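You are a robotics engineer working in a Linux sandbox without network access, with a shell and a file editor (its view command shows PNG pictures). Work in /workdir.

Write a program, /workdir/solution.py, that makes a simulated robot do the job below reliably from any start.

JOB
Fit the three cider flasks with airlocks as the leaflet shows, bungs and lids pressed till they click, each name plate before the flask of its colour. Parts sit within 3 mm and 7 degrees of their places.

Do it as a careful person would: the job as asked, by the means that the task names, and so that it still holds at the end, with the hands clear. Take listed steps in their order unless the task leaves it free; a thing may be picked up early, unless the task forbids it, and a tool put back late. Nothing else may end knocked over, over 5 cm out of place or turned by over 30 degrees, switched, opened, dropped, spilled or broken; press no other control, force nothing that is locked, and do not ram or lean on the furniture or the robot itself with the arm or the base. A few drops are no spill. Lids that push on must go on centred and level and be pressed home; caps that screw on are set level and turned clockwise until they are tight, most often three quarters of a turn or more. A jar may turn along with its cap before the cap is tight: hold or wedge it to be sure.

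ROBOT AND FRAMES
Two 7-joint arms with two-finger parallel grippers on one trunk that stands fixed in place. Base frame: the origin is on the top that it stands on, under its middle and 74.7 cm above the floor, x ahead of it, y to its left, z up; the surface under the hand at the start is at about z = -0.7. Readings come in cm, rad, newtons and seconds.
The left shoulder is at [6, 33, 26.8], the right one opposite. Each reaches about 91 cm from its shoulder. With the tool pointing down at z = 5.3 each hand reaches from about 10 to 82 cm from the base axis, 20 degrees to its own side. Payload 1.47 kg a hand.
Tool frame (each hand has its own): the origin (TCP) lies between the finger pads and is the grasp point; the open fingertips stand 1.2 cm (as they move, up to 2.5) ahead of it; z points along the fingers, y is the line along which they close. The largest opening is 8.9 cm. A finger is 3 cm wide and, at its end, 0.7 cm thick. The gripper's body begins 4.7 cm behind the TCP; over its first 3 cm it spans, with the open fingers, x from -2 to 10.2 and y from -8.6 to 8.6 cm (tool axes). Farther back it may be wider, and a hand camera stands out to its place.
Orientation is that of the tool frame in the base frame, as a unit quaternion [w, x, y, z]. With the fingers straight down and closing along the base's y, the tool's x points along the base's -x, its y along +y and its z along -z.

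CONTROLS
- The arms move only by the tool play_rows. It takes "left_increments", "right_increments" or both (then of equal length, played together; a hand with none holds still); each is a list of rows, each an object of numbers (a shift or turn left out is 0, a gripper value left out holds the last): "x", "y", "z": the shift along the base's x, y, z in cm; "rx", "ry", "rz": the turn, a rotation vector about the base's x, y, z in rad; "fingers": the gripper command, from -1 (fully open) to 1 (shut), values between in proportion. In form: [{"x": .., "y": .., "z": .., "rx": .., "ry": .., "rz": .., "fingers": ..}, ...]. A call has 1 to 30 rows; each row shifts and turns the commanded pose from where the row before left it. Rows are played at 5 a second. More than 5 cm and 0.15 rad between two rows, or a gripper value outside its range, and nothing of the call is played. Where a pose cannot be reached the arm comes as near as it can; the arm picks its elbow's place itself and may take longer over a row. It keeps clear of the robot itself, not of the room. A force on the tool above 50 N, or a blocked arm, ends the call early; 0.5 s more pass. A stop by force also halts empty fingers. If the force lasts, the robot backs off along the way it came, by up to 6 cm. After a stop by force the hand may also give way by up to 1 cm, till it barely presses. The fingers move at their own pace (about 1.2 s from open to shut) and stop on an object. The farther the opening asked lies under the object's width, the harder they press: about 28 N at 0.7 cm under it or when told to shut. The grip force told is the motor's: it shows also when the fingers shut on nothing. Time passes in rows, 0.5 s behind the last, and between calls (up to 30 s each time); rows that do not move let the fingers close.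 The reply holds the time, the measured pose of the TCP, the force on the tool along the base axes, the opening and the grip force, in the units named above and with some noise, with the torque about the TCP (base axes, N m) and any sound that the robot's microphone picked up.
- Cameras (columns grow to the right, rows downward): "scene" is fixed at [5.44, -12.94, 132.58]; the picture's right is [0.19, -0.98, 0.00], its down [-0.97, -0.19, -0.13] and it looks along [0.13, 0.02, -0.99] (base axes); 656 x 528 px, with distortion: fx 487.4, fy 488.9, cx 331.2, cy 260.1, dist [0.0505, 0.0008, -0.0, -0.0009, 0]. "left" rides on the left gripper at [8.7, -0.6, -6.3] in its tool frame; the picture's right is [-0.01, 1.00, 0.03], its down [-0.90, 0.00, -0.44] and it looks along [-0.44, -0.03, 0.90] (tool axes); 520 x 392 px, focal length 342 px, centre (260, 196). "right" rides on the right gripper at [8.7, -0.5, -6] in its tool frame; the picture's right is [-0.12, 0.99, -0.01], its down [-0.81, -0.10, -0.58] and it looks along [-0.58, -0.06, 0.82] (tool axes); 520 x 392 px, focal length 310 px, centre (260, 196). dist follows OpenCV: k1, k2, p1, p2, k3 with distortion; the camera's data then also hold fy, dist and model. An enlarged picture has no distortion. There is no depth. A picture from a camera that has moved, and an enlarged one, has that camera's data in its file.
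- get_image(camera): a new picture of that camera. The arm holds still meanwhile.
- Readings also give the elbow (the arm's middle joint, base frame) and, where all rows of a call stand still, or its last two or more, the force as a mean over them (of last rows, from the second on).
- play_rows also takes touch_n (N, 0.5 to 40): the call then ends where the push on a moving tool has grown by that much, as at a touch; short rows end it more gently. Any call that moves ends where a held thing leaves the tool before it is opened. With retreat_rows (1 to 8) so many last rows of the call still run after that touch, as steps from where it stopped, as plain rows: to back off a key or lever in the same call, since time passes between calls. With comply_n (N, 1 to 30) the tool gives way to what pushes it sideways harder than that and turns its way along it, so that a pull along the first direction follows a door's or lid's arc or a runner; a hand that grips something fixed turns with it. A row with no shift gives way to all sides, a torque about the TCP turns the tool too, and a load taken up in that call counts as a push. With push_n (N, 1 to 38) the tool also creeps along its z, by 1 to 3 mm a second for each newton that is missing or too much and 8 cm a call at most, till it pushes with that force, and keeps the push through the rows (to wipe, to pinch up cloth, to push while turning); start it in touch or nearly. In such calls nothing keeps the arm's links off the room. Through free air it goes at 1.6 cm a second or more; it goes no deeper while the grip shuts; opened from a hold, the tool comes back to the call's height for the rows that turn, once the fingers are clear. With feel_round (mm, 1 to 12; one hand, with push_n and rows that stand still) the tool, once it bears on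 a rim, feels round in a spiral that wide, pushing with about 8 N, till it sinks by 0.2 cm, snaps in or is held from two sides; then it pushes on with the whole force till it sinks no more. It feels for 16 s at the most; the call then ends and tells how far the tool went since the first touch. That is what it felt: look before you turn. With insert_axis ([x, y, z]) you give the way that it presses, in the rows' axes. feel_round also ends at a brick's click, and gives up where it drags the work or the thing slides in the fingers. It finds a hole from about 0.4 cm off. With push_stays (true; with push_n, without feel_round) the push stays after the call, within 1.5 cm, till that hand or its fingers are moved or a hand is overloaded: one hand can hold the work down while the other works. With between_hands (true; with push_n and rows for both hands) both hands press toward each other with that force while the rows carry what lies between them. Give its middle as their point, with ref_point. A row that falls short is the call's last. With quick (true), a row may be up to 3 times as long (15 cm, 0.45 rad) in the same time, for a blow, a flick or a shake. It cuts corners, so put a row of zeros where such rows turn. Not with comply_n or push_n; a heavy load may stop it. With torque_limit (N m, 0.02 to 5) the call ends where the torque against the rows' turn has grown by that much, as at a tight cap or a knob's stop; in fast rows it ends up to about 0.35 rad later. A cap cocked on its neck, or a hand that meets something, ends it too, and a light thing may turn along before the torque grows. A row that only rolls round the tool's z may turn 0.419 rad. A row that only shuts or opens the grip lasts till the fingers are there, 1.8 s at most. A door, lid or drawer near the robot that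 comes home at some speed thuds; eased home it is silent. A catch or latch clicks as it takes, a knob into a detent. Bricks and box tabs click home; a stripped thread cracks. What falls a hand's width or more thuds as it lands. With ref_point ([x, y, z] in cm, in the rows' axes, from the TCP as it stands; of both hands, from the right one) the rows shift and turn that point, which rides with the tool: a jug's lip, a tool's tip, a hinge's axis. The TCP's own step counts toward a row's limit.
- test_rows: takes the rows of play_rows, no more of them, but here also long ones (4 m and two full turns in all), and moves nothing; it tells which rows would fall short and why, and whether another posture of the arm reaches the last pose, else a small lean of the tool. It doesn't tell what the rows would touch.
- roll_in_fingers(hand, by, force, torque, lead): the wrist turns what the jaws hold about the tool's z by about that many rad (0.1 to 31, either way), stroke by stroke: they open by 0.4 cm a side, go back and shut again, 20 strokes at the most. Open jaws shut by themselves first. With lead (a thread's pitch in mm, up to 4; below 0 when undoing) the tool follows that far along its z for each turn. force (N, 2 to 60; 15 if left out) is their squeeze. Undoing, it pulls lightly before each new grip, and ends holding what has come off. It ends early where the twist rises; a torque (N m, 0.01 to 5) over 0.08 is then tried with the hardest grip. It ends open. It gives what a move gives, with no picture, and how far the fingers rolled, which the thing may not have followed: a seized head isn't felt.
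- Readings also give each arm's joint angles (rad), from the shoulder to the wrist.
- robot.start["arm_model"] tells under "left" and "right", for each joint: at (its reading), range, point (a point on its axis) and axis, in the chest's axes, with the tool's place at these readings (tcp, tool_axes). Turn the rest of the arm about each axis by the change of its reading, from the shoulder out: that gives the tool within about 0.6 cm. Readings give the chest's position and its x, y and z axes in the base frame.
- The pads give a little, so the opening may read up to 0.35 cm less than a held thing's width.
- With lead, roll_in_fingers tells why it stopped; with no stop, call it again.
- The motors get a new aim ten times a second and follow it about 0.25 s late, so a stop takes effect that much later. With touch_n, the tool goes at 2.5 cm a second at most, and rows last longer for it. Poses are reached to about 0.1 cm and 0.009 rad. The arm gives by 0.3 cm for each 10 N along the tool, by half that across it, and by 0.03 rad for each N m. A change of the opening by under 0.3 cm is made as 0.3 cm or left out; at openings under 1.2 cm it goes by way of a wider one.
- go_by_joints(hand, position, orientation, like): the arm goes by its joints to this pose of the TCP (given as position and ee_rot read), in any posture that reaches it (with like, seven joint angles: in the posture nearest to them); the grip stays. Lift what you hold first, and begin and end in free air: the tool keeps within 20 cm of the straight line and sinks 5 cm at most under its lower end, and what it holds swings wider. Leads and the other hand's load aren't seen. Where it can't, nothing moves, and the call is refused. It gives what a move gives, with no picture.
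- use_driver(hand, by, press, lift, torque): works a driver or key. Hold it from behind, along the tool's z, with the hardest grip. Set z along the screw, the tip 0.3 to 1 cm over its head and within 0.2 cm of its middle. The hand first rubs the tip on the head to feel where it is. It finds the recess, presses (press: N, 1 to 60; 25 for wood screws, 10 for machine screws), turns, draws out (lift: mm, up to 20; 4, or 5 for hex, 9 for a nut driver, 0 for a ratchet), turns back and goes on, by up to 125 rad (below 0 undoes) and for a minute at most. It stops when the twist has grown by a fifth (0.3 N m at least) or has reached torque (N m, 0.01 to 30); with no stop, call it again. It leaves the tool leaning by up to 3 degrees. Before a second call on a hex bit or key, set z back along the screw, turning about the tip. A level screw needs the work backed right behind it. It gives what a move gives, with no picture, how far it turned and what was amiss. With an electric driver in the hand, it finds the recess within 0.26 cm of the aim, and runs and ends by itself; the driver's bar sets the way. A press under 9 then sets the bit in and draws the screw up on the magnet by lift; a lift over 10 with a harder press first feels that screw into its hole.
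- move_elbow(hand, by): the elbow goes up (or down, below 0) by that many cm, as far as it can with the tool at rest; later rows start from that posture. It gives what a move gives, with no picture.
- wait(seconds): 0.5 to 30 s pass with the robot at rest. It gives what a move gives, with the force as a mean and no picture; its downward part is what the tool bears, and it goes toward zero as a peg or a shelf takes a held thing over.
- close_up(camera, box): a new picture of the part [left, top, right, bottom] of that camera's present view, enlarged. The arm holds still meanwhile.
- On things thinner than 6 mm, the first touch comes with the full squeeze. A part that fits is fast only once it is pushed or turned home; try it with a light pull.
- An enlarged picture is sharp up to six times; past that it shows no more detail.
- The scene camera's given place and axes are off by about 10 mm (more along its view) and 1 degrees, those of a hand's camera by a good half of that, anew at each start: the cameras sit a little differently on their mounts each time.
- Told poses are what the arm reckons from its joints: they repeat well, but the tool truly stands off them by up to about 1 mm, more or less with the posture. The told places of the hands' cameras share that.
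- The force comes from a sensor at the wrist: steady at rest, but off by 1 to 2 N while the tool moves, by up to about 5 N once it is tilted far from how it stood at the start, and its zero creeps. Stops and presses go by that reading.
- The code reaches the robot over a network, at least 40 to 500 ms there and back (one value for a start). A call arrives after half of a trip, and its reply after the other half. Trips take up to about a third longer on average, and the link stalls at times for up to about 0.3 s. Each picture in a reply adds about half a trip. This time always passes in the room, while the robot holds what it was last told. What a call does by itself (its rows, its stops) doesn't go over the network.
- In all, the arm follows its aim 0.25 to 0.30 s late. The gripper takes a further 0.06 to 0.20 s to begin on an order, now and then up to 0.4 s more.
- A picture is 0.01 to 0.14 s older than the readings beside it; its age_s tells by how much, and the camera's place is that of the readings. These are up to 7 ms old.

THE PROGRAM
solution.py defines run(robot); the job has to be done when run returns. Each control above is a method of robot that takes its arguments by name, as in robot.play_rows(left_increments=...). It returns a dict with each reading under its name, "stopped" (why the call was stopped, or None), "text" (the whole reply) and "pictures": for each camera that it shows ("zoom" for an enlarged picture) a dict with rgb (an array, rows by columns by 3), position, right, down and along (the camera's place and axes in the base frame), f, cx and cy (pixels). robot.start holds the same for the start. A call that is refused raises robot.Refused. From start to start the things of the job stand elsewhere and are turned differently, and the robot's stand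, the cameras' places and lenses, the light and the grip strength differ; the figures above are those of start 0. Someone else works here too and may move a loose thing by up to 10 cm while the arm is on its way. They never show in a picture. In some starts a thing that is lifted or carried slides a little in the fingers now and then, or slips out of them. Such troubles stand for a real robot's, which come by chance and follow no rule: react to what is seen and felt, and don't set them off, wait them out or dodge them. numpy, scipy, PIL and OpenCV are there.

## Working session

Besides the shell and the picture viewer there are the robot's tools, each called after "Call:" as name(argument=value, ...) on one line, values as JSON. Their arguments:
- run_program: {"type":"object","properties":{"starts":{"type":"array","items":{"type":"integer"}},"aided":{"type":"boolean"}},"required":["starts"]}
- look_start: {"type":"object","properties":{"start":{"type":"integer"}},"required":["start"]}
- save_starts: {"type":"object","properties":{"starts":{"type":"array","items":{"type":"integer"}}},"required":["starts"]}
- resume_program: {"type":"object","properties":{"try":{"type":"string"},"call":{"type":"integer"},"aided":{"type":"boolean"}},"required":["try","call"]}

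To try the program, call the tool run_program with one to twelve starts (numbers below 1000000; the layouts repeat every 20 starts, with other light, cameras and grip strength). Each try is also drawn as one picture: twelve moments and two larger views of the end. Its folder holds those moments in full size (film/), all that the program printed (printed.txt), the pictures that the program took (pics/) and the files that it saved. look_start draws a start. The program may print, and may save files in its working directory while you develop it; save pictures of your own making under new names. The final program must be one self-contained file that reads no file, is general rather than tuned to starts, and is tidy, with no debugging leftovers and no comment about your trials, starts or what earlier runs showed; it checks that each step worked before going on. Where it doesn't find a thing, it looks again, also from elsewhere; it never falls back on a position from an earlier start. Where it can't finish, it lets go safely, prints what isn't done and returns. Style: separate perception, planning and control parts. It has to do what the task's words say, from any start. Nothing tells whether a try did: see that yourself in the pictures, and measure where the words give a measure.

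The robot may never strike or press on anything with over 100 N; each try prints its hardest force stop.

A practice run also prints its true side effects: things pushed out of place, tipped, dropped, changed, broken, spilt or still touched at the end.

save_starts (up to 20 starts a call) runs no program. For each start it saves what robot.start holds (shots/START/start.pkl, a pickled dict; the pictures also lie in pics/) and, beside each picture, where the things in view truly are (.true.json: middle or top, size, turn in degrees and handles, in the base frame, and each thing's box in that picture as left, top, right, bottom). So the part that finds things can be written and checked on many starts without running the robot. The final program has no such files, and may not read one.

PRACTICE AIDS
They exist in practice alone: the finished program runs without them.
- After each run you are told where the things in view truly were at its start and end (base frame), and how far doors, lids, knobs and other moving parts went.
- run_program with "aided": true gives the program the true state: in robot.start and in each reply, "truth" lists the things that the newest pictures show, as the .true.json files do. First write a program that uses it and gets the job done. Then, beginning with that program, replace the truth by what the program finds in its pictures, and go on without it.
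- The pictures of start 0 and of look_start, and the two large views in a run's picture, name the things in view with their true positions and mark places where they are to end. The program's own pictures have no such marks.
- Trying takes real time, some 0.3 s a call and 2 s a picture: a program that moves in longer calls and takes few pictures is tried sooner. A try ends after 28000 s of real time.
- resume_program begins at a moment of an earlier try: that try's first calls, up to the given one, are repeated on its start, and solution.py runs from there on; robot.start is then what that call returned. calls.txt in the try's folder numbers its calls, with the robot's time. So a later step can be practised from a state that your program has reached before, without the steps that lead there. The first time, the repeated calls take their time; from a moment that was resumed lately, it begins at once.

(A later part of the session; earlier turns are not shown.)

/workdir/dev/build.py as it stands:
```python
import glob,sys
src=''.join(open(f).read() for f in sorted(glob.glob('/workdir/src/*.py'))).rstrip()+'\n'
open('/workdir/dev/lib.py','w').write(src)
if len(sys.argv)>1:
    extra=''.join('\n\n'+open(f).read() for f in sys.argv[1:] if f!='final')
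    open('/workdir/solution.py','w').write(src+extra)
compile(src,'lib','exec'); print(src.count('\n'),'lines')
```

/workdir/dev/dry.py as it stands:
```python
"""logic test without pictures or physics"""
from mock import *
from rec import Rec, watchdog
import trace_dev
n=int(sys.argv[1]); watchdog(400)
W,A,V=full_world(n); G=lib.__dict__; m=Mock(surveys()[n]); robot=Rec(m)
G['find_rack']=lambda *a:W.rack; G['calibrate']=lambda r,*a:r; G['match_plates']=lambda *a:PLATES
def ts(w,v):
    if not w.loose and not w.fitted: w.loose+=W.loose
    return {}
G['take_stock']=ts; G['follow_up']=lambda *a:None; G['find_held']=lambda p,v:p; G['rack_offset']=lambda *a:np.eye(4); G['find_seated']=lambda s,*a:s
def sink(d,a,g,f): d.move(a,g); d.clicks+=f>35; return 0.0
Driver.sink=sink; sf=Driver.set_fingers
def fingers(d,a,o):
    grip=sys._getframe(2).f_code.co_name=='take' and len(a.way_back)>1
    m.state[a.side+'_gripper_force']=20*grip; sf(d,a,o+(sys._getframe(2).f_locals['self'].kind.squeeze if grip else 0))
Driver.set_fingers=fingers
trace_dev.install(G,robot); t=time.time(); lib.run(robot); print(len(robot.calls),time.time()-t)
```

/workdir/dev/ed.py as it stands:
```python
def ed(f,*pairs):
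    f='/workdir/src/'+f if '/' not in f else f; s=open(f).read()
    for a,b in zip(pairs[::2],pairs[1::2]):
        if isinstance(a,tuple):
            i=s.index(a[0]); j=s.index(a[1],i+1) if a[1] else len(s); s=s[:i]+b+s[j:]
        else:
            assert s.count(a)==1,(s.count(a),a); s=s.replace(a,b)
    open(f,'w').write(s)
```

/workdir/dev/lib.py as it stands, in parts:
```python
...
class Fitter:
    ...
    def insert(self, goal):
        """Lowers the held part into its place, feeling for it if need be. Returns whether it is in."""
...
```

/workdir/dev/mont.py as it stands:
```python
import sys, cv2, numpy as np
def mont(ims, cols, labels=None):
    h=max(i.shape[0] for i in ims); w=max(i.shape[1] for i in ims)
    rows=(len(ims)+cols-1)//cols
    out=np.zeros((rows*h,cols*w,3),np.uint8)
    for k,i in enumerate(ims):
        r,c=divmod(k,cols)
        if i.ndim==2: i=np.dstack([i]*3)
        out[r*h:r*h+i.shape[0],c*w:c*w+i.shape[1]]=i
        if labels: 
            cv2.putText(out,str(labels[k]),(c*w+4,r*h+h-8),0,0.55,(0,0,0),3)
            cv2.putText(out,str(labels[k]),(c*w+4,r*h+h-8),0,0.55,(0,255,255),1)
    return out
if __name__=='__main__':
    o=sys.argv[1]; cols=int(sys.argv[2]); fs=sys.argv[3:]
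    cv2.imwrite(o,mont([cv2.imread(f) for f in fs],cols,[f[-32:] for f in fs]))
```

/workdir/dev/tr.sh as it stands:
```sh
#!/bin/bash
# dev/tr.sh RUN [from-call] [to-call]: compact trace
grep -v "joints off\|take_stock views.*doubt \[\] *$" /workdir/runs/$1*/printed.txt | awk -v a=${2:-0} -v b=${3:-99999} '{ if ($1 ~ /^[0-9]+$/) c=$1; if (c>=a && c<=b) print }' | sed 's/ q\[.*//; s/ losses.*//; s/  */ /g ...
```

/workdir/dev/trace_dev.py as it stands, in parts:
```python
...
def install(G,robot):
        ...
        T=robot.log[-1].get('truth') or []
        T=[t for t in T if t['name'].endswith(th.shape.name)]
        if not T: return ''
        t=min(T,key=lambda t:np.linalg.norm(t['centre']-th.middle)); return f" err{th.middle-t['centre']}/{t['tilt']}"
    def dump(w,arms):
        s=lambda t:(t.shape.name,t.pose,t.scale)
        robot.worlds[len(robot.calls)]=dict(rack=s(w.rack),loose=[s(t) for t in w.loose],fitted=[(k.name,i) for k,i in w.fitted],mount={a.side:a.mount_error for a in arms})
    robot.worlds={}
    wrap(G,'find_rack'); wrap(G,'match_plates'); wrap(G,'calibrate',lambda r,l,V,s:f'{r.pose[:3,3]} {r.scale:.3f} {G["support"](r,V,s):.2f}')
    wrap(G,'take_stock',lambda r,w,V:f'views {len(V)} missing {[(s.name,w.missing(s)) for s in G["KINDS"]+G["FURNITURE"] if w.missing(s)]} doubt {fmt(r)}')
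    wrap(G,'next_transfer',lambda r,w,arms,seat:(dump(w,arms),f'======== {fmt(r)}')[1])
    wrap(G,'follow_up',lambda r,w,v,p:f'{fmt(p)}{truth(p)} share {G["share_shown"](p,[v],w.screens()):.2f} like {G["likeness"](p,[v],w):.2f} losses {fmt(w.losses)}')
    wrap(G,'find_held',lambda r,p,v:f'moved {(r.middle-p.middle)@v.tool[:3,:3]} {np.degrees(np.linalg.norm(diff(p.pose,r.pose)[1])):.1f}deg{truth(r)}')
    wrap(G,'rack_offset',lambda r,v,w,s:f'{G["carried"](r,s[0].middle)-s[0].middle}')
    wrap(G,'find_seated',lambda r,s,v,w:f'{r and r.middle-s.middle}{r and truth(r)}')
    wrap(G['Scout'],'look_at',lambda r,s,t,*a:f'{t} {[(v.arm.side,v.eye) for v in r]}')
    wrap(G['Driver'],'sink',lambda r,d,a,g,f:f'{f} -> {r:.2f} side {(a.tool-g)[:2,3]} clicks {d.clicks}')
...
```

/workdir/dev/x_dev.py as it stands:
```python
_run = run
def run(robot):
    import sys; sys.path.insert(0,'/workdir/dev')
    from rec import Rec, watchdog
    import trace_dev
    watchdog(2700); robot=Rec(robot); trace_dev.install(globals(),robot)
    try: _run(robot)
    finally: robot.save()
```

```bash
cd /workdir; python - <<'E'
import sys; sys.path.insert(0,'dev')
from ed import ed
ed('dev/trace_dev.py',"lambda r,l,V,s:f'{r.pose","lambda r,l,V,s,**k:f'{r.pose")
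ed('dev/dry.py',"G['calibrate']=lambda r,*a:r","G['calibrate']=lambda r,*a,**k:r")
E
python dev/build.py dev/x_dev.py; cd tmp; timeout 500 python ../dev/dry.py 18 2>&1 | cut -c1-200 | (head -30; echo ...; tail -8)
```

```text
2237 lines
   4    0 find_rack rack@[ 35.28 -22.81   8.41]/0 
   7    0 look_at [ 35.28 -22.81   8.41] [('left', array([ 44.  , -22.78,  50.36]))] 
   9    0 look_at [ 35.28 -22.81   8.41] [('left', array([ 44.  , -22.78,  50.36]))] 
  11    0 look_at [ 35.28 -22.81   8.41] [('left', array([28.03, -1.89, 45.62]))] 
  13    0 look_at [ 35.28 -22.81   8.41] [('left', array([ 27.45, -17.53,  50.27]))] 
  17    0 look_at [ 35.28 -22.81   8.41] [('right', array([ 32.1 , -31.58,  50.34]))] 
  19    0 look_at [ 35.28 -22.81   8.41] [('right', array([ 44.03, -22.85,  50.24]))] 
  21    0 look_at [ 35.28 -22.81   8.41] [('right', array([ 27.46, -17.47,  50.31]))] 
  23    0 look_at [ 35.28 -22.81   8.41] [('right', array([ 27.46, -17.47,  50.31]))] 
  23    0 calibrate [ 35.28 -22.81  -0.13] 0.965 0.33 
  23    0 match_plates [red name plate yellow name plate green name plate] 
  23    0 take_stock views 10 missing [] doubt {} 
  24    0 set_fingers 2.00 -> 2.00 0 
  28    0 sink 6.0 -> 0.00 side [-0.01 -0.  ] clicks 0 
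  30    0 calibrate [ 35.28 -22.81  -0.13] 0.965 0.33 
  30    0 next_transfer ======== right yellow name plate@[ 30.1  -53.5    2.67]/0 w4.6 tilt 0->0 seat True q[-0.7  -0.15 -0.    2.79 -0.    0.5   1.6 ] q[ 0.39 -0.43 -0.    3.03 -0.    0.54 -2.89] 
  31    0 set_fingers 5.94 -> 5.94 0 
  34    0 follow_up yellow name plate@[ 30.1  -53.5    2.67]/0 share 0.00 like 0.00 losses [] 
  36    0 follow_up yellow name plate@[ 30.1  -53.5    2.67]/0 share 0.00 like 0.00 losses [] 
  39    0 set_fingers 3.44 -> 4.64 20 
  46    0 find_held moved [0. 0. 0.] 0.0deg 
  46    0 rack_offset [0. 0. 0.] 
  48    0 sink 4.0 -> 0.00 side [-0. -0.] clicks 0 
  48    0 insert True clicks 0 
  49    0 sink 8 -> 0.00 side [0. 0.] clicks 0 
  50    0 set_fingers 5.34 -> 5.34 0 
  53    0 find_seated [0. 0. 0.] 
  54    0 next_transfer ======== right red name plate@[ 41.3  -63.6    2.67]/0 w4.6 tilt 0->0 seat True q[-0.71  0.27 -0.    2.25 -0.    0.62 -1.55] q[ 0.79 -0.21 -0.    2.85 -0.    0.5  -2.49] 
  55    0 set_fingers 5.94 -> 5.94 0 
  58    0 follow_up red name plate@[ 41.3  -63.6    2.67]/0 share 0.00 like 0.00 losses [] 
...
 410    0 insert True clicks 5 
 411    0 sink 28.0 -> 0.00 side [0. 0.] clicks 5 
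 412    0 set_fingers 4.85 -> 4.85 0 
 414    0 set_fingers 1.50 -> 1.50 0 
 416    0 sink 40 -> 0.00 side [-0.02  0.  ] clicks 6 
 416    0 press_home None clicks 6 
All three flasks are fitted.
421 11.759247303009033
```

Call:
run_program(starts=[102], aided=true)

```text
start 102: the program ran to its end; ended at 925 s after 502 calls; force stops 0; side effects: none; picture: runs/022_start102/film.png
truly, at the start (base frame, cm): airlock cup middle [34.3, 22.4, 3.4], turned -179.0 degrees; airlock bell middle [21.8, -58.5, 1.3], turned 177.0 degrees; red name plate middle [37.6, -53.7, 2.4], turned 69.0 degrees; airlock cup middle [33.4, 4.7, 1.5], turned 88.0 degrees; yellow name plate middle [34.8, -60.8, 2.4], turned -111.0 degrees; airlock cup middle [19.7, -6.1, 1.5], turned 109.0 degrees; airlock bell middle [13.2, -1.7, 1.3], turned 71.0 degrees; green name plate middle [32.1, -68.0, 2.4], turned -111.0 degrees; rubber bung middle [43.3, -8.6, 1.0], turned 88.0 degrees; airlock lid middle [46.1, -31.3, 0.7], turned 120.0 degrees; rubber bung middle [9.8, -73.8, 1.0], turned -36.0 degrees; airlock lid middle [28.9, -76.4, 0.7], turned 178.0 degrees; airlock lid middle [44.9, -77.3, 0.7], turned -91.0 degrees; airlock rest middle [21.1, 6.0, 0.9], turned -88.0 degrees; leaflet middle [57.8, 10.0, 13.2], turned -82.0 degrees
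truly, at the end (base frame, cm): airlock cup middle [27.3, -28.8, 19.7], turned 156.0 degrees; airlock bell middle [28.1, -41.0, 22.1], turned -148.0 degrees; red name plate middle [16.9, -17.0, 2.8], turned 94.0 degrees; airlock cup middle [26.5, -16.5, 19.7], turned -13.0 degrees; yellow name plate middle [17.7, -29.4, 2.3], turned -86.0 degrees; airlock cup middle [28.1, -41.1, 19.7], turned -57.0 degrees; green name plate middle [18.5, -41.8, 2.8], turned -86.0 degrees; rubber bung middle [26.5, -16.5, 16.9], turned 93.0 degrees; airlock lid middle [27.3, -28.8, 23.6], turned 139.0 degrees; rubber bung middle [28.1, -41.1, 16.9], turned 42.0 degrees; airlock lid middle [26.5, -16.5, 23.6], turned -90.0 degrees; rubber bung middle [27.3, -28.8, 16.9], turned 50.0 degrees; airlock lid middle [28.1, -41.1, 23.6], turned -57.0 degrees
  1.52]] 
 433  814 follow_up lid@[ 46.01 -31.28   0.68]/0 err[-0.09  0.02 -0.02]/0 share 1.00 like 0.46 losses [[ 33.78 -63.67   1.52]] 
 436  819 set_fingers 2.73 -> 4.12 27.3 
 443  828 find_held moved [-0.05  0.01 -0.04] 0.2deg err[-0.04  0.    0.02]/1 
 443  828 rack_offset [ 0.02 -0.    0.18] 
 445  832 sink 4.0 -> 0.12 side [0.   0.02] clicks 3 
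 445  832 insert True clicks 3 
  # heard 446 snap
 446  834 sink 28.0 -> -0.05 side [0.06 0.04] clicks 4 
 447  836 set_fingers 4.93 -> 4.96 0.1 
 450  839 next_transfer ======== right lid@[ 28.93 -76.36   0.68]/0 w4.2 tilt 0->0 seat True q[-1.08  0.38  0.    2.16 -0.    0.59 -0.04] q[ 0.68 -0.76 -0.    2.58 -0.    1.32  0.09] 
 451  841 set_fingers 5.53 -> 5.56 0.0 
  # joints off 452 right [-1.08  0.05  0.    1.63  0.    1.47 -0.04] [-0.95  0.04 -0.13  1.63  0.01  1.46 -0.04] None
 454  848 follow_up lid@[ 28.89 -76.38   0.68]/0 err[-0.01  0.02 -0.02]/0 share 1.00 like 0.53 losses [[ 33.78 -63.67   1.52]] 
 456  852 follow_up lid@[ 28.86 -76.39   0.68]/0 err[-0.04  0.01 -0.02]/0 share 1.00 like 0.54 losses [[ 33.78 -63.67   1.52]] 
 459  857 set_fingers 2.73 -> 4.39 27.4 
 467  868 find_held moved [-0.04  0.    0.55] 0.2deg err[-0.09 -0.06 -0.04]/1 
 467  868 rack_offset [-0.01 -0.04  0.05] 
 469  869 find_held moved [ 0. -0.  0.] 0.1deg err[-0.09 -0.02 -0.05]/1 
 469  869 rack_offset [-0.01 -0.02  0.06] 
 471  873 sink 4.0 -> 0.17 side [0. 0.] clicks 4 
 471  873 insert True clicks 4 
  # heard 472 snap
 472  876 sink 28.0 -> -0.10 side [0. 0.] clicks 5 
 473  877 set_fingers 4.93 -> 4.96 0.1 
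 476  881 next_transfer ======== right lid@[ 44.85 -77.24   0.68]/0 w4.2 tilt 15->15 seat True q[-0.83  0.85 -0.02  1.32 -0.    1.23 -0.06] q[-0.4  -0.61  0.07  2.45 -0.    1.56 -0.16] 
 477  883 set_fingers 5.53 -> 5.56 0.1 
 481  891 follow_up lid@[ 44.87 -77.22   0.68]/0 err[-0.03  0.08 -0.02]/0 share 1.00 like 0.51 losses [[ 33.78 -63.67   1.52]] 
 484  897 follow_up lid@[ 44.81 -77.21   0.68]/0 err[-0.09  0.09 -0.02]/0 share 1.00 like 0.47 losses [[ 33.78 -63.67   1.52]] 
 487  902 set_fingers 2.73 -> 4.20 28.2 
 494  912 find_held moved [-0.06 -0.   -0.06] 0.3deg err[-0.01  0.03 -0.02]/1 
 494  912 rack_offset [0.02 0.02 0.14] 
 496  916 sink 4.0 -> 0.14 side [ 0.06 -0.01] clicks 5 
 496  916 insert True clicks 5 
  # heard 497 snap
 497  918 sink 28.0 -> -0.08 side [ 0.08 -0.03] clicks 6 
 498  920 set_fingers 4.93 -> 4.96 0.0 
All three flasks are fitted.
  # calls 502 pics 84 sim 925 robot wall 959 own 89
```

```bash
cd /workdir; dev/tr.sh 022 0 260 | grep -v "set_fingers.* 0.[01] *$"
```

```text
 4 6 calibrate [ 24.39 -29.25 1.25] 0.969 0.68 
 4 6 find_rack rack@[ 24.39 -29.25 9.83]/0 (2s)
 6 12 look_at [ 24.39 -29.25 9.83] 
 8 15 look_at [ 24.39 -29.25 9.83] 
 10 17 look_at [ 24.39 -29.25 9.83] 
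 12 20 look_at [ 24.39 -29.25 9.83] 
 16 28 look_at [ 24.39 -29.25 9.83] 
 18 32 look_at [ 24.39 -29.25 9.83] 
 20 34 look_at [ 24.39 -29.25 9.83] 
 22 37 look_at [ 24.39 -29.25 9.83] 
 22 37 calibrate [ 24.5 -28.95 -0.54] 0.984 0.68 
 22 37 match_plates [red  yellow name plate green name plate] 
 22 37 take_stock views 10 missing [('green ', 1)] doubt [green name plate@[ 32.02 -67.99 2.32]/0 lid@[ 31.68 -46.1 1.75]/107] (32s)
 25 72 look_at [ 32.02 -67.99 2.32] 
 31 89 sink 6.0 -> 0.06 side [0.03 0. ] 
 33 93 calibrate [ 24.47 -28.94 -0.48] 0.983 0.68 
 33 93 ==== right yellow @[ 34.78 -61.03 2.38]/0 w0.8 tilt 38->38 seat True
 37 101 follow_up yellow @[ 34.86 -60.83 2.38]/0 err[ 0.06 -0.03 -0.02]/0 s0.87 l0.66
 39 105 follow_up yellow @[ 34.84 -60.78 2.38]/0 err[ 0.04 0.02 -0.02]/0 s1.00 l0.60
 42 110 set_fingers -0.41 -> 0.79 28.2 
 50 123 find_held moved [-0.07 0.01 -0.06] 0.2deg err[0.04 0.11 0.01]/0 
 50 123 rack_offset [ 0.07 0.02 -0.05] 
 52 127 sink 4.0 -> 0.08 side [0.03 0.03] 
 52 127 insert True 
 53 128 sink 8 -> 0.00 side [0.01 0.02] 
 57 132 rack_offset [ 0.06 -0.01 -0.03] 
 57 132 find_seated [ 0.06 0.03 -0. ] err[-0.02 0.05 -0.03]/0 
 58 135 ==== right red @[ 37.5 -53.98 2.38]/0 w0.8 tilt 45->45 seat True
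 64 151 follow_up red @[ 37.68 -53.57 2.38]/0 err[ 0.08 0.13 -0.02]/0 s0.87 l0.56
 66 155 follow_up red @[ 37.63 -53.63 2.38]/0 err[ 0.03 0.07 -0.02]/0 s1.00 l0.53
 69 160 set_fingers -0.41 -> 0.79 28.6 
 76 172 find_held moved [-0.53 -0. 0.66] 0.1deg err[ 0.02 -0.13 -0.27]/8 
 76 172 rack_offset [0.12 0.16 0.53] 
 78 173 find_held moved [ 0. -0. 0.] 0.1deg err[ 0.03 -0.18 -0.29]/8 
 78 173 rack_offset [0.08 0.25 0.37] 
 80 178 sink 4.0 -> 0.20 side [-0.02 0.05] 
 80 178 insert True 
 81 179 sink 8 -> -0.01 side [0.01 0.02] 
 85 183 rack_offset [ 0.09 0.06 -0.01] 
 85 183 find_seated [ 0.1 -0.26 0. ] err[ 0.03 -0.38 -0.53]/16 
 86 186 ==== right green @[ 32.06 -67.97 2.38]/0 w0.8 tilt 45->45 seat True
Setback: the right arm has no free way.
 87 189 ==== right green @[ 32.06 -67.97 2.38]/0 w0.8 tilt 38->38 seat True
Setback: the right arm has no free way.
 88 193 ==== right green @[ 32.06 -67.97 2.38]/0 w0.8 tilt 67->67 seat True
 92 203 follow_up green @[ 32.11 -67.91 2.38]/0 err[ 0.01 0.09 -0.02]/0 s0.86 l0.59
 94 207 follow_up green @[ 32.11 -67.9 2.38]/0 err[ 0.01 0.1 -0.02]/0 s0.46 l0.54
 97 212 set_fingers -0.41 -> 0.79 27.7 
Setback: the right arm has no free way.
 104 227 find_held moved [-0.03 0.02 -0.04] 0.0deg err[0.08 0.09 0.01]/0 
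 106 231 sink 4.0 -> -0.02 side [-0.04 0.06] 
 110 238 ==== right green @[ 32.11 -67.91 2.38]/0 w0.8 tilt 38->38 seat True
 114 245 follow_up green @[ 32.08 -67.96 2.38]/0 err[-0.02 0.04 -0.02]/0 s0.87 l0.60
 116 250 follow_up green @[ 32.11 -67.93 2.38]/0 err[ 0.01 0.07 -0.02]/0 s1.00 l0.54
 119 254 set_fingers -0.41 -> 0.79 27.8 
 # stop 122 stopped in row 8 (right hand): the held thing left the tool; the commanded pose is now the measured one
 # heard 122 thud
Setback: the green  has left the fingers.
 125 263 look_at [ 33.78 -63.67 1.52] 
 127 268 look_at [ 33.78 -63.67 1.52] 
 129 272 look_at [ 17.89 -85.48 0.52] 
 131 276 look_at [ 51.24 -43.24 0.52] 
 131 276 ==== right green @[ 38.66 -22.15 -0.07]/90 w4.7 tilt 0->0 seat False
 136 290 follow_up green @[ 38.69 -22.28 -0.07]/90 err[-0.21 0.02 0.03]/90 s1.00 l0.52
 138 294 follow_up green @[ 38.72 -22.26 -0.07]/90 err[-0.18 0.04 0.03]/90 s1.00 l0.52
 141 299 set_fingers 3.53 -> 4.72 27.7 
 148 313 find_held moved [-0.01 0. -0.01] 0.5deg err[-0.1 0.1 -0. ]/90 
 150 318 sink 4.0 -> 0.02 side [0.04 0.01] 
 154 324 ==== right green @[ 55.36 -44.98 -0.07]/90 w4.7 tilt 38->52 seat False
 158 333 follow_up green @[ 55.53 -45.13 -0.07]/90 err[ 0.03 -0.03 0.03]/90 s1.00 l0.52
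 160 338 follow_up green @[ 55.63 -45.16 -0.07]/90 err[ 0.13 -0.06 0.03]/90 s1.00 l0.62
 163 342 set_fingers 3.53 -> 4.72 27.8 
 171 358 find_held moved [-0.07 0. -0.06] 0.5deg err[ 0. -0.02 0.02]/0 
 173 362 sink 4.0 -> -0.02 side [-0.01 0.01] 
 177 369 ==== right green @[ 55.36 -44.98 1.78]/0 w0.8 tilt 38->38 seat True
 181 378 follow_up green @[ 55.27 -44.88 1.78]/0 err[-0.03 0.02 -0.02]/0 s1.00 l0.44
 183 382 follow_up green @[ 55.24 -44.88 1.78]/0 err[-0.06 0.02 -0.02]/0 s1.00 l0.56
 186 387 set_fingers -0.41 -> 0.79 28.0 
 194 401 find_held moved [-0.03 -0. 0.37] 6.2deg err[-0.08 0.19 -0.32]/0 
 194 401 rack_offset [ 0.1 -0.38 0.5 ] 
 196 403 find_held moved [0.01 0. 0.01] 0.1deg err[-0.05 0.15 -0.32]/6 
 196 403 rack_offset [ 0.04 -0.16 0.09] 
 198 404 find_held moved [-0.01 -0. -0.01] 0.1deg err[-0.11 0.1 -0.29]/6 
 198 404 rack_offset [ 0.06 -0.26 0.3 ] 
 200 408 sink 4.0 -> 0.25 side [ 0.04 -0.04] 
 200 408 insert True 
 201 410 sink 8 -> 0.00 side [ 0. -0.01] 
 205 414 rack_offset [ 0.04 -0.11 -0.07] 
 205 414 find_seated [ 0.04 0.4 -0. ] err[-0.05 0.55 -0.53]/16 
 206 416 ==== right bung@[ 0.69 10.09 1.01]/0 w4.0 tilt 15->15 seat True
 211 429 follow_up bung@[0.73 9.97 1.01]/0 err[ 0.03 -0.03 0.01]/0 s1.00 l0.49
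 213 435 follow_up bung@[0.71 9.96 1.01]/0 err[ 0.01 -0.04 0.01]/0 s1.00 l0.53
 216 439 set_fingers 2.49 -> 3.55 27.0 
 223 450 find_held moved [-0.02 0.12 -0.02] 0.3deg err[-0.03 -0.07 0.05]/0 
 223 450 rack_offset [ 0.07 -0.02 0.11] 
 225 456 sink 4.0 -> 0.07 side [-0.06 -0.13] 
 225 456 insert True 
 # heard 226 snap
 226 458 sink 28.0 -> -0.44 side [0.1 0. ] 
 230 463 ==== right bung@[43.32 -8.57 1.01]/0 w4.0 tilt 0->0 seat True
 234 469 follow_up bung@[43.25 -8.58 1.01]/0 err[-0.05 0.02 0.01]/0 s1.00 l0.51
 236 474 follow_up bung@[43.22 -8.61 1.01]/0 err[-0.08 -0.01 0.01]/0 s1.00 l0.47
 239 479 set_fingers 2.49 -> 3.52 26.0 
 246 489 find_held moved [-0.05 0. -0.05] 0.4deg err[-0.11 -0.04 -0. ]/0 
 246 489 rack_offset [-0. -0.02 0.06] 
 248 495 sink 4.0 -> 0.31 side [-0.06 0.03] 
 248 495 insert True 
 # heard 249 snap
 249 497 sink 28.0 -> -0.62 side [ 0.16 -0.01] 
 253 503 ==== right bung@[ 9.89 -73.69 1.01]/0 w4.0 tilt 15->15 seat True
 258 512 follow_up bung@[ 9.8 -73.76 1.01]/0 err[-0. 0.04 0.01]/0 s1.00 l0.52
 260 517 follow_up bung@[ 9.78 -73.69 1.01]/0 err[-0.02 0.11 0.01]/0 s1.00 l0.53
```

View /workdir/runs/022_start102/film.png

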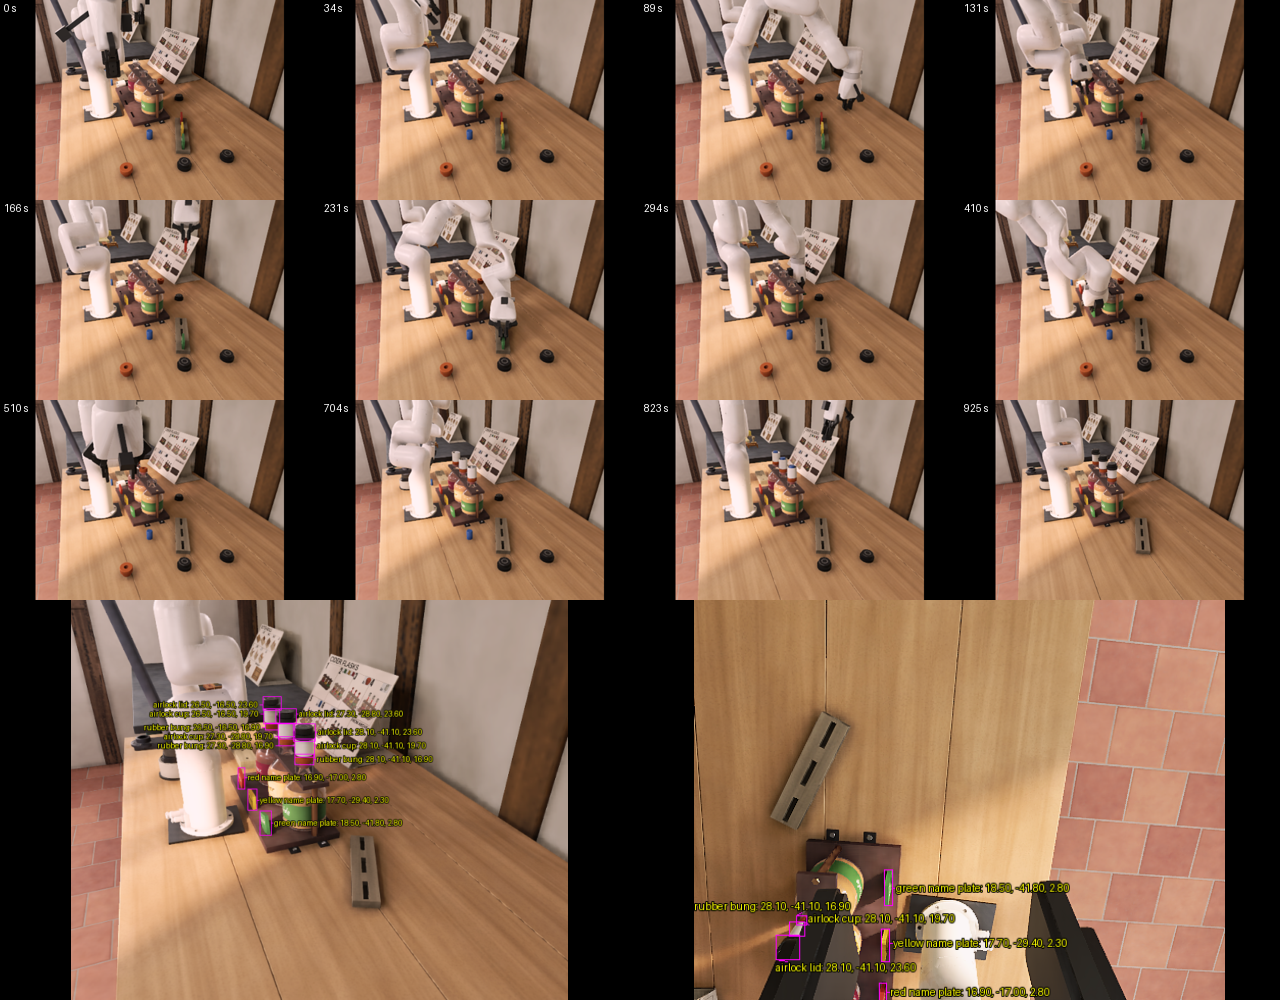

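```bash
cd /workdir; cat dev/off.py; cat src/20_perception.py
```

```text
import sys,pickle,time,glob,re; sys.path.insert(0,'/workdir/dev')
from lib import *
import lib
from mont import mont
np.set_printoptions(suppress=True,precision=2,linewidth=170)
def load(run,sel=None):
    L=pickle.load(open(run+'/log.pkl','rb')); A={s:Arm(s,L['start']) for s in('left','right')}; V=[]; T={}
    for i,l in enumerate(L['log']):
        if sel is not None and i not in sel: continue
        for a in A.values(): a.read(l['state'])
        a=A[l['cam']]; o=A['left' if l['cam']=='right' else 'right']
        v=View(l['pic'],a,np.vstack([MAST,a.link_spheres(a.posture),o.spheres(o.posture)])); v.tag=l['tag']; v.truth=l.get('truth'); v.state=l['state']; V.append(v)
        for t in l.get('truth') or []: T[t['name'],tuple(np.round(t['centre'][:2]))]=t
    return A,V,list(T.values())
def draw(v,things,screens=(),k=1,mask=False):
    im=cv2.resize(v.rgb[...,::-1].astype(np.uint8),None,fx=k,fy=k,interpolation=cv2.INTER_CUBIC if k>1 else cv2.INTER_AREA)
    if mask: cv2.drawContours(im,cv2.findContours(cv2.resize(np.uint8(np.isfinite(v.robot_distance)),None,fx=k,fy=k),1,1)[0],-1,(255,255,0),1)
    for t in things:
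        if t is None: continue
        if not any(s.spacing for s in t.shape.solids): P=t.to_world(np.linspace((-100,0,0),(100,0,0),200))
        else: P,_=t.edges(v.eye)
        P=P[v.shows(P,[s for s in screens if s is not t])]
        for u in (v.project(P)+.5)*k-.5: cv2.circle(im,tuple(np.int32(u*16).tolist()),12 if k>1 else 8,(255,0,255),-1,cv2.LINE_AA,4)
    return im
def crop(v,t,things,size=200,screens=()):
    c=v.project(t.middle); r=max(12,1.35*t.radius*v.focal/length(t.middle-v.eye)); k=size/2/r
    M=np.array([[k,0,size/2-k*c[0]],[0,k,size/2-k*c[1]]]); im=cv2.warpAffine(v.rgb[...,::-1].astype(np.uint8),M,(size,size),flags=cv2.INTER_CUBIC)
    for t in things:
        P,_=t.edges(v.eye); P=P[v.shows(P,[s for s in (*screens,v.fingers) if s.shape is not t.shape])]
        for u in v.project(P)@M[:,:2].T+M[:,2]: cv2.circle(im,tuple(np.int32(u*16).tolist()),10,(255,0,255),-1,cv2.LINE_AA,4)
    return im
def err(a): s,t=difference(np.eye(4),a.mount_error); return np.r_[s,np.degrees(t)]
def yaw(t): return np.degrees(np.arctan2(t.pose[1,0],t.pose[0,0]))
def save(ims,cols,labels=None,f='a'): cv2.imwrite(f'/workdir/tmp/{f}.jpg',mont(ims,cols,labels))
NAMES={'airlock cup':CUP,'airlock bell':BELL,'rubber bung':BUNG,'airlock lid':LID,'red name plate':PLATES[0],'yellow name plate':PLATES[1],'green name plate':PLATES[2],'slotted block':BLOCK,'airlock rest':REST}
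SCALES={0:1.065,1:.923,2:.981,3:.959,4:1.013,5:1.032,6:.933,7:.928,8:.959,9:1.076,10:.928,11:1.004,12:.946,13:1.047,14:1.0,15:1.043,16:1.0,17:.975,18:.969,19:1.004}
def true_things(T,s):
    out=[]
    for t in T:
        if t['name'] in NAMES and t['tilt']<3:
            out.append(Thing(NAMES[t['name']],shifted((*t['centre'][:2],t['foot_top_z'][0]))@turned(Z,np.radians(t['yaw'])),s))
    return out
def surveys(): return sorted(glob.glob('/workdir/runs/01[234]_*'),key=lambda r:int(r.split('start')[-1])%20)
def thing_of(t,s,table):
    n=t['name']; Y_=turned(Z,np.radians(t['yaw']))
    if n=='leaflet': return Thing(LEAFLET,shifted((*t['centre'][:2],table))@Y_@shifted((0,-t['size'][1]/2,0)),t['size'][0]/43)
    sh=NAMES[n]
    return Thing(sh,shifted(t['centre'])@Y_@turned(X,np.radians(t['tilt']))@shifted(-s*sh.middle),s)
def true_world(n,run=None):
    A,V,T=load(run or surveys()[n]); P,s,E=pickle.load(open('/workdir/data/racks.pkl','rb'))[n]
    for k in A: A[k].mount_error=E[k]
    w=World(Thing(RACK,P,s)); w.fixtures=[Thing(WALL,P),Thing(MAST_FOOT,np.eye(4))]+[Thing(ARM_FOOT,shifted((*a.shoulder[:2],0))) for a in A.values()]
    dz=w.table-np.median([t['foot_top_z'][0] for t in T if 'plate' not in t['name']])
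    for t in T:
        th=thing_of(t,s,w.table-dz); th.pose=shifted(dz*Z)@th.pose; w.loose.append(th)
    return w,A,V
def tilt(g): return int(round(np.degrees(np.arccos(np.clip(-g.pose[2,2],-1,1))*(1 if g.pose[2,0]<0 else -1))))
SH={s.name:s for s in (RACK,BLOCK,REST,LEAFLET,ARM_FOOT,WALL,*KINDS)}
def full_world(n):
    """true world, completed by found furniture and the found direction of lying cups"""
    w,A,V=true_world(n)
    for name,P,s in pickle.load(open(f'/workdir/data/found{n}.pkl','rb')):
        t=Thing(SH[name],P,s)
        if t.shape not in KINDS and w.missing(t.shape) and (n,t.shape)!=(14,REST): w.loose.append(t)
        for p in w.parts(CUP):
            if t.shape is CUP and not is_upright(p) and length(p.middle-t.middle)<1.5 and p.pose[:3,2]@P[:3,2]<0: p.pose=shifted(p.middle)@turned(Z,np.pi)@shifted(-p.middle)@p.pose
    for a in A.values(): a.parking=parking(w,a)
    return w,A,V
SH[MAST_FOOT.name]=MAST_FOOT
def replay(run,call):
    """world as last dumped before a call, the arms, and the views by call number"""
    run=glob.glob(f'/workdir/runs/{run}*')[0]; L=pickle.load(open(run+'/log.pkl','rb')); A,V,_=load(run); W=L['worlds']; D=W[max([k for k in W if k<=call] or [min(W)])]
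    mk=lambda t:Thing(SH[t[0]],t[1],t[2]); w=World(mk(D['rack'])); w.loose=[mk(t) for t in D['loose']]
    w.fixtures=[Thing(ARM_FOOT,shifted((*a.shoulder[:2],0))) for a in A.values()]+[Thing(MAST_FOOT,np.eye(4)),Thing(WALL,w.rack.pose)]
    for n,i in D['fitted']: w.fitted[SH[n],i]=w.seat(SH[n],i)
    st=[c[2] for c in L['calls'][:call] if 'left_position' in c[2]][-1]
    for k,a in A.items(): a.mount_error=D['mount'][k]; a.parking=parking(w,a); a.read(st)
    return w,A,{int(v.tag[1:]):v for v in V},L
def calls(L,a,b):
    for i in range(a,b+1):
        n,k,r=L['calls'][i-1]
        if n=='get_image' or isinstance(r,str): print(i,n,r if isinstance(r,str) else ''); continue
        h=k.get('hand') or ('left' if 'left_increments' in k else 'right'); rows=k.get(h+'_increments',[])
        print(i,n[:4],h[0],len(rows),np.array([sum(x.get(c,0) for x in rows) for c in 'xyz']),{a:b for a,b in k.items() if a in('touch_n','push_n')},'t',r['t'],r[h+'_position'],'F',r[h+'_force'],'w',r[h+'_gripper_width'],r[h+'_gripper_force'],(r['stopped'] or '')[:90],r.get('heard',''))
def tl(p): return int(round(np.degrees(np.arccos(p.pose[2,2].clip(-1,1)))))
class Run:
    """lazy access to a traced run"""
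    def __init__(s,run):
        s.dir=glob.glob(f'/workdir/runs/{run}*')[0]; s.L=L=pickle.load(open(s.dir+'/log.pkl','rb')); s.txt=open(s.dir+'/printed.txt').read()
        s.A={k:Arm(k,L['start']) for k in('left','right')}; s.logs={int(l['tag'][1:]):l for l in L['log']}
    def world(s,call):
        W=s.L['worlds']; D=W[max([k for k in W if k<=call] or [min(W)])]; mk=lambda t:Thing(SH[t[0]],t[1],t[2]); w=World(mk(D['rack'])); w.loose=[mk(t) for t in D['loose']]
        w.fixtures=[Thing(ARM_FOOT,shifted((*a.shoulder[:2],0))) for a in s.A.values()]+[Thing(MAST_FOOT,np.eye(4)),Thing(WALL,w.rack.pose)]
        for n,i in D['fitted']: w.fitted[SH[n],i]=w.seat(SH[n],i)
        for k,a in s.A.items(): a.mount_error=D['mount'][k]
        return w
    def arms(s,call):
        w=s.world(call); st=[c[2] for c in s.L['calls'][:call] if 'left_position' in c[2]][-1]
        for a in s.A.values(): a.parking=parking(w,a); a.read(st)
        return list(s.A.values())
    def view(s,c):
        l=s.logs[c]
        for a in s.A.values(): a.read(l['state'])
        a=s.A[l['cam']]; o=s.A['left' if l['cam']=='right' else 'right']
        v=View(l['pic'],a,np.vstack([MAST,a.link_spheres(a.posture),o.spheres(o.posture)])); v.truth=l.get('truth'); return v
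    def pics(s,cs,cols=3,k=.8): save([cv2.resize(s.logs[c]['pic']['rgb'][...,::-1],None,fx=k,fy=k,interpolation=cv2.INTER_AREA) for c in cs],cols,cs)
    def lines(s,name): return [(int(m[1]),SH[m[2]],np.array(m[3].split(),float),int(m[4])) for m in re.finditer(rf'^ *(\d+) +\d+ {name} (.*?)@\[(.*?)\]/(\d+)',s.txt,re.M)]
# ======================================================================================
# Perception: pictures, and fitting the edges of a model to them
# ======================================================================================

EDGE_CONTRAST = 0.08  # the relative change of colour at which an edge counts half
EDGE_NOISE = 1.5  # px
MODEL_ERROR = 0.06


def ramp(values, zero, one):
    return np.clip((values - zero) / (one - zero), 0, 1)


def sampled(image, pixels):
    """An image's values at a two-dimensional array of pixel positions."""
    return cv2.remap(image, pixels.astype(np.float32), None, cv2.INTER_LINEAR, borderMode=cv2.BORDER_REPLICATE)


def tints_of(rgb):
    """Redness, yellowness and brightness on a logarithmic scale, along the last axis."""
    red, green, blue = np.moveaxis(np.log(rgb + np.float32(8)), -1, 0)
    return np.stack([red - green, green - blue, (red + green + blue) / 3], axis=-1)


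class View:
    """A picture from a hand's camera, with the robot as it stood at that moment."""

    def __init__(self, picture, arm, robot_spheres):
        self.rgb = np.asarray(picture["rgb"], np.float32)
        self.size = self.rgb.shape[1::-1]
        self.focal, self.centre = picture["f"], np.array([picture["cx"], picture["cy"]]) - 0.5
        self.arm, self.told_pose = arm, camera_pose(picture)
        self.tool = self.told_pose @ inverse(arm.mount)
        self.fingers = Thing(finger_shape(arm.opening), self.tool)
        self.robot_distance = np.full(self.rgb.shape[:2], np.inf, np.float32)
        self.chances = {}  # by kind of part, how likely each pixel is to show one
        distances = length(robot_spheres[:, :3] - self.eye) - robot_spheres[:, 3]
        for index in np.argsort(-distances):
            *centre, radius = robot_spheres[index]
            self.paint(self.robot_distance, centre + (radius + 1.4) * BALL, distances[index])

    @property
    def pose(self):
        return self.told_pose @ self.arm.mount_error

    @property
    def eye(self):
        return self.pose[:3, 3]

    @property
    def rays(self):
        pixels = np.stack(np.meshgrid(*map(np.arange, self.size)), axis=-1)
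        return (pixels - self.centre) / self.focal @ self.pose[:3, :2].T + self.pose[:3, 2]

    def zoom(self, thing):
        """How many pixels a centimetre of a thing spans."""
        return self.focal / length(thing.middle - self.eye)

    def project(self, points):
        pose = self.pose
        local = (points - pose[:3, 3]) @ pose[:3, :3]
        return self.centre + self.focal * local[..., :2] / np.maximum(local[..., 2:], 0.5)

    def paint(self, image, corners, value):
        if ((corners - self.eye) @ self.pose[:3, 2]).max() > 2:
            cv2.fillConvexPoly(image, cv2.convexHull(np.int32(self.project(corners) * 8)), value, shift=3)

    def silhouette(self, things, grown=0):
        mask = np.zeros(self.rgb.shape[:2], np.uint8)
        for thing in things:
            for solid in thing.shape.solids:
                self.paint(mask, thing.to_world(solid.corners), 1)
        return cv2.dilate(mask, np.ones((2 * grown + 1,) * 2, np.uint8)) > 0

    def uncovered(self, things):
        """The pixels that show neither the robot nor any of the things."""
        return np.isinf(self.robot_distance) & ~self.silhouette([self.fingers], 6) & ~self.silhouette(things, 2)

    def shows(self, points, screens=()):
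        """Whether each point is in the picture, and behind neither an arm nor one of the screens."""
        eye, pixels = self.eye, self.project(points)
        shown = np.all((pixels > 3) & (pixels < np.subtract(self.size, 4)), axis=1)
        columns, rows = pixels[shown].round().astype(int).T
        shown[shown] = self.robot_distance[rows, columns] > length(points[shown] - eye)
        rays = unit(points - eye)
        for screen in screens:
            near = shown & (length(np.cross(rays, screen.middle - eye)) < screen.radius + 0.2)
            if near.any():
                shown[near] = ~screen.hides(eye, points[near], 0.1)
        return shown

    @property
    def tints(self):
        return tints_of(cv2.GaussianBlur(self.rgb, (0, 0), 0.8))

    def seen_from_above(self, image, frame, cells, pitch):
        """An image of this view laid out on a grid in the xy plane of a frame; rows run along y."""
        lens = np.array([[self.focal, 0, self.centre[0]], [0, self.focal, self.centre[1]], [0, 0, 1]])
        to_pixels = lens @ (inverse(self.pose) @ frame)[:3, [0, 1, 3]] * (pitch, pitch, 1)
        return cv2.warpPerspective(np.float32(image), to_pixels, cells, flags=cv2.INTER_LINEAR | cv2.WARP_INVERSE_MAP)


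BALL = unit(np.array([step for step in itertools.product((-1, 0, 1), repeat=3) if any(step)], float))


def freedom(shifts=(), turns=(), growth=0.0):
    """The ways in which a thing may be off: rows of shift, turn and growth, each as large as is usual."""
    rows = [[*shift, 0, 0, 0, 0] for shift in shifts] + [[0, 0, 0, *turn, 0] for turn in turns]
    rows = np.array(rows + [[0, 0, 0, 0, 0, 0, growth]])
    return rows[rows.any(axis=1)]


def sliding(shift, turn=0.0, rise=0.0, growth=0.0):
    """The freedom of a thing that stands on something level."""
    return freedom([shift * X, shift * Y, rise * Z], [turn * Z], growth)


def varied(thing, change):
    middle = thing.middle
    pose = shifted(middle + change[:3]) @ turned(change[3:6]) @ shifted(-middle) @ thing.pose
    return replace(thing, pose=pose, scale=thing.scale * np.exp(change[6]))


class Trace:
    """The edges of a thing that a view shows, and the picture's edges across each of them."""

    def __init__(self, thing, view, screens, reach):
        points, tangents = thing.edges(view.eye, 4 / view.zoom(thing))
        screens = [screen for screen in (*screens, view.fingers) if screen.shape is not thing.shape
                   or length(screen.middle - thing.middle) > 0.5 * thing.radius]
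        shown = view.shows(points, screens)
        self.share_shown = shown.sum() / max(len(shown), 1)
        points, tangents = points[shown], tangents[shown]
        pixels = view.project(points)
        along = unit(view.project(points + 0.01 * tangents) - pixels)
        across = along[:, ::-1] * (1, -1)
        rates = np.einsum("nij,nj->ni", view.project(points[:, None] + 0.01 * np.eye(3)) - pixels[:, None], across) / 0.01
        growth = np.einsum("ni,ni->n", points - thing.pose[:3, 3], rates)
        self.thing_rates = np.column_stack([rates, np.cross(points - thing.middle, rates), growth])
        axes = view.pose[:3, :3]
        self.camera_rates = -np.hstack([rates @ axes, np.cross(points - view.eye, rates) @ axes])
        self.strengths = self.offsets = np.zeros((0, 2 * reach + 1), np.float32)
        if len(points):
            self.find_edges(view.rgb, view.chances.get(thing.shape), pixels, along, across, reach)

    def find_edges(self, rgb, chances, pixels, along, across, reach):
        """Edges count less where the thing's colour is on neither side of them."""
        steps = np.arange(-reach - 2, reach + 3)
        lines = pixels[:, None] + steps[:, None] * across[:, None]
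        before, on, after = (sampled(rgb, lines + side * along[:, None]) for side in (-1, 0, 1))
        colours = (before + on + after) / 3
        slopes = length(colours[:, 2:] - colours[:, :-2])
        left, middle, right = slopes[:, :-2], slopes[:, 1:-1], slopes[:, 2:]
        peaks = (middle > left) & (middle >= right)
        contrast = np.maximum(middle - length(after - before)[:, 2:-2], 0) / (length(colours[:, 2:-2]) + 40)
        self.strengths = peaks * contrast / (contrast + EDGE_CONTRAST)
        if chances is not None:
            self.strengths *= ramp(cv2.dilate(sampled(chances, lines), np.ones((1, 7), np.uint8)), -0.2, 0.5)[:, 2:-2]
        self.offsets = steps[2:-2] + peaks * (right - left) / np.maximum(2 * (2 * middle - left - right), 1e-6)

    def matches(self, width, change=np.zeros(7)):
        """For each sample, the offset and the merit of the best edge within about width px of where a change puts it."""
        expected = (self.thing_rates @ change)[:, None]
        merits = self.strengths * np.exp(-0.5 * ((self.offsets - expected) / width) ** 2)
        best = np.arange(len(merits)), merits.argmax(axis=1)
        return self.offsets[best], merits[best]


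def best_change(thing, views, screens, free, finest):
    """The change of a thing that puts most of its edges on edges of the pictures."""
    zoom = max(view.zoom(thing) for view in views)
    sway = zoom * (length(free[:, :3]) + 0.6 * thing.radius * length(free[:, 3:])).max()
    reach = int(np.clip(3 * sway, 5, 90))
    traces = [Trace(thing, view, screens, reach) for view in views]
    strengths = np.vstack([trace.strengths for trace in traces])
    if len(strengths) < 8:
        return np.zeros(7)
    rates = np.float32(np.vstack([trace.thing_rates for trace in traces]) @ free.T)
    stride = 1 + len(rates) // 300
    strengths, rates = np.pad(strengths[::stride], ((0, 0), (1, 1))), rates[::stride]
    chance, count = np.random.default_rng(0), 20 * len(free) ** 2
    guesses, spread = np.zeros((1, len(free))), 1.3
    for _ in range(5):
        fresh = np.resize(guesses, (count, len(free))) + spread * chance.normal(size=(count, len(free)))
        guesses, spread = np.vstack([guesses, fresh]), spread * 0.5
        width = max(finest, 0.4 * sway * spread)
        evidence = cv2.dilate(strengths, np.ones((1, 2 * int(0.7 * width) + 1), np.uint8))
        evidence = cv2.GaussianBlur(evidence, (2 * int(2 * width) + 1, 1), 0.7 * width)
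        evidence[:, [0, -1]] = 0
        columns = np.clip(np.float32(guesses) @ rates.T + reach + 1.5, 0, 2 * reach + 2).astype(np.int32)
        scores = evidence[np.arange(len(rates)), columns].mean(axis=1) * (1 - 0.01 * length(guesses) ** 2)
        guesses = guesses[np.argsort(-scores)[:count // 16]]
    return guesses[0] @ free


def settle(thing, views, screens, free, widths=(2.5, 1.5, 1.2)):
    """Draws a thing that is nearly right onto the edges of the pictures, by least squares."""
    for width in widths:
        traces = [Trace(thing, view, screens, int(3 * width)) for view in views]
        offsets, merits = np.hstack([trace.matches(width) for trace in traces])
        rates = np.vstack([trace.thing_rates for trace in traces]) @ free.T
        weighted = rates.T * merits / EDGE_NOISE ** 2
        thing = varied(thing, np.linalg.solve(weighted @ rates + np.eye(len(free)), weighted @ offsets) @ free)
    return thing


def model_blur(thing, views):
    """How many pixels the edges may be off because the model is not exact."""
    return max([1.0] + [view.zoom(thing) * MODEL_ERROR for view in views])


def fit(thing, views, screens, free, blur=1.0):
    """Searches for a thing within its freedom; with more blur, the views may disagree more."""
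    blur *= model_blur(thing, views)
    rough = varied(thing, best_change(thing, views, screens, free, blur))
    return settle(rough, views, screens, free, np.multiply((2.5, 1.5, 1.2), blur))


def support(thing, views, screens, blur=1.0):
    """How well the pictures show the thing's edges where it is thought to be, from 0 to 1."""
    width = 1.2 * blur * model_blur(thing, views)
    merits = np.concatenate([Trace(thing, view, screens, int(3 * width)).matches(width)[1] for view in views])
    return merits.sum() / (len(merits) + 10)


def best_fit(guesses, views, screens, free, blur=1.0):
    """The guess that can be fitted to the views best, and its support."""
    def rated(things):
        return max(((thing, support(thing, views, screens, blur)) for thing in things), key=lambda pair: pair[1])

    best, _ = rated([fit(guess, views, screens, free, blur) for guess in guesses])
    return rated([best, fit(best, views, screens, 0.5 * free, blur)])


def share_shown(thing, views, screens):
    """How many whole sights of a thing the views add up to."""
    return sum(Trace(thing, view, screens, 1).share_shown for view in views)


def calibrate(landmark, views, screens, rise=0.4):
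    """Corrects the cameras' mounts so that all views agree on a standing landmark, and returns it.

    Its height may be off by about rise.
    """
    arms = list({view.arm: None for view in views})
    usual, free = np.array([0.5, 0.5, 0.5, 0.01, 0.01, 0.01]), sliding(1.2, 0.05, rise, 0.04)
    for leeway, width in ((1.2, 3), (0.8, 3), (0.5, 2), (0, 4), (0, 2), (0, 1.5), (0, 1.2)):
        errors = [np.concatenate(difference(np.eye(4), arm.mount_error)) / usual for arm in arms]
        pull = -np.concatenate([*errors, np.zeros(len(free))])
        normal = np.eye(len(pull))
        for view in views:
            loose = sliding(leeway, 0.02 * leeway, leeway)
            change = best_change(landmark, [view], screens, loose, 2.0) if leeway else np.zeros(7)
            trace = Trace(landmark, view, screens, int(3 * width + 40 * leeway))
            offsets, merits = trace.matches(width, change)
            rates = np.hstack([trace.camera_rates * usual, trace.thing_rates @ free.T])
            columns = np.r_[6 * arms.index(view.arm) + np.arange(6), -len(free):0]
            weighted = rates.T * merits / EDGE_NOISE ** 2
            normal[np.ix_(columns, columns)] += weighted @ rates
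            pull[columns] += weighted @ offsets
        steps = np.linalg.solve(normal, pull)
        for arm, step in zip(arms, steps[:-len(free)].reshape(-1, 6) * usual):
            arm.mount_error = arm.mount_error @ shifted(step[:3]) @ turned(step[3:])
        landmark = varied(landmark, steps[-len(free):] @ free)
    return landmark
```

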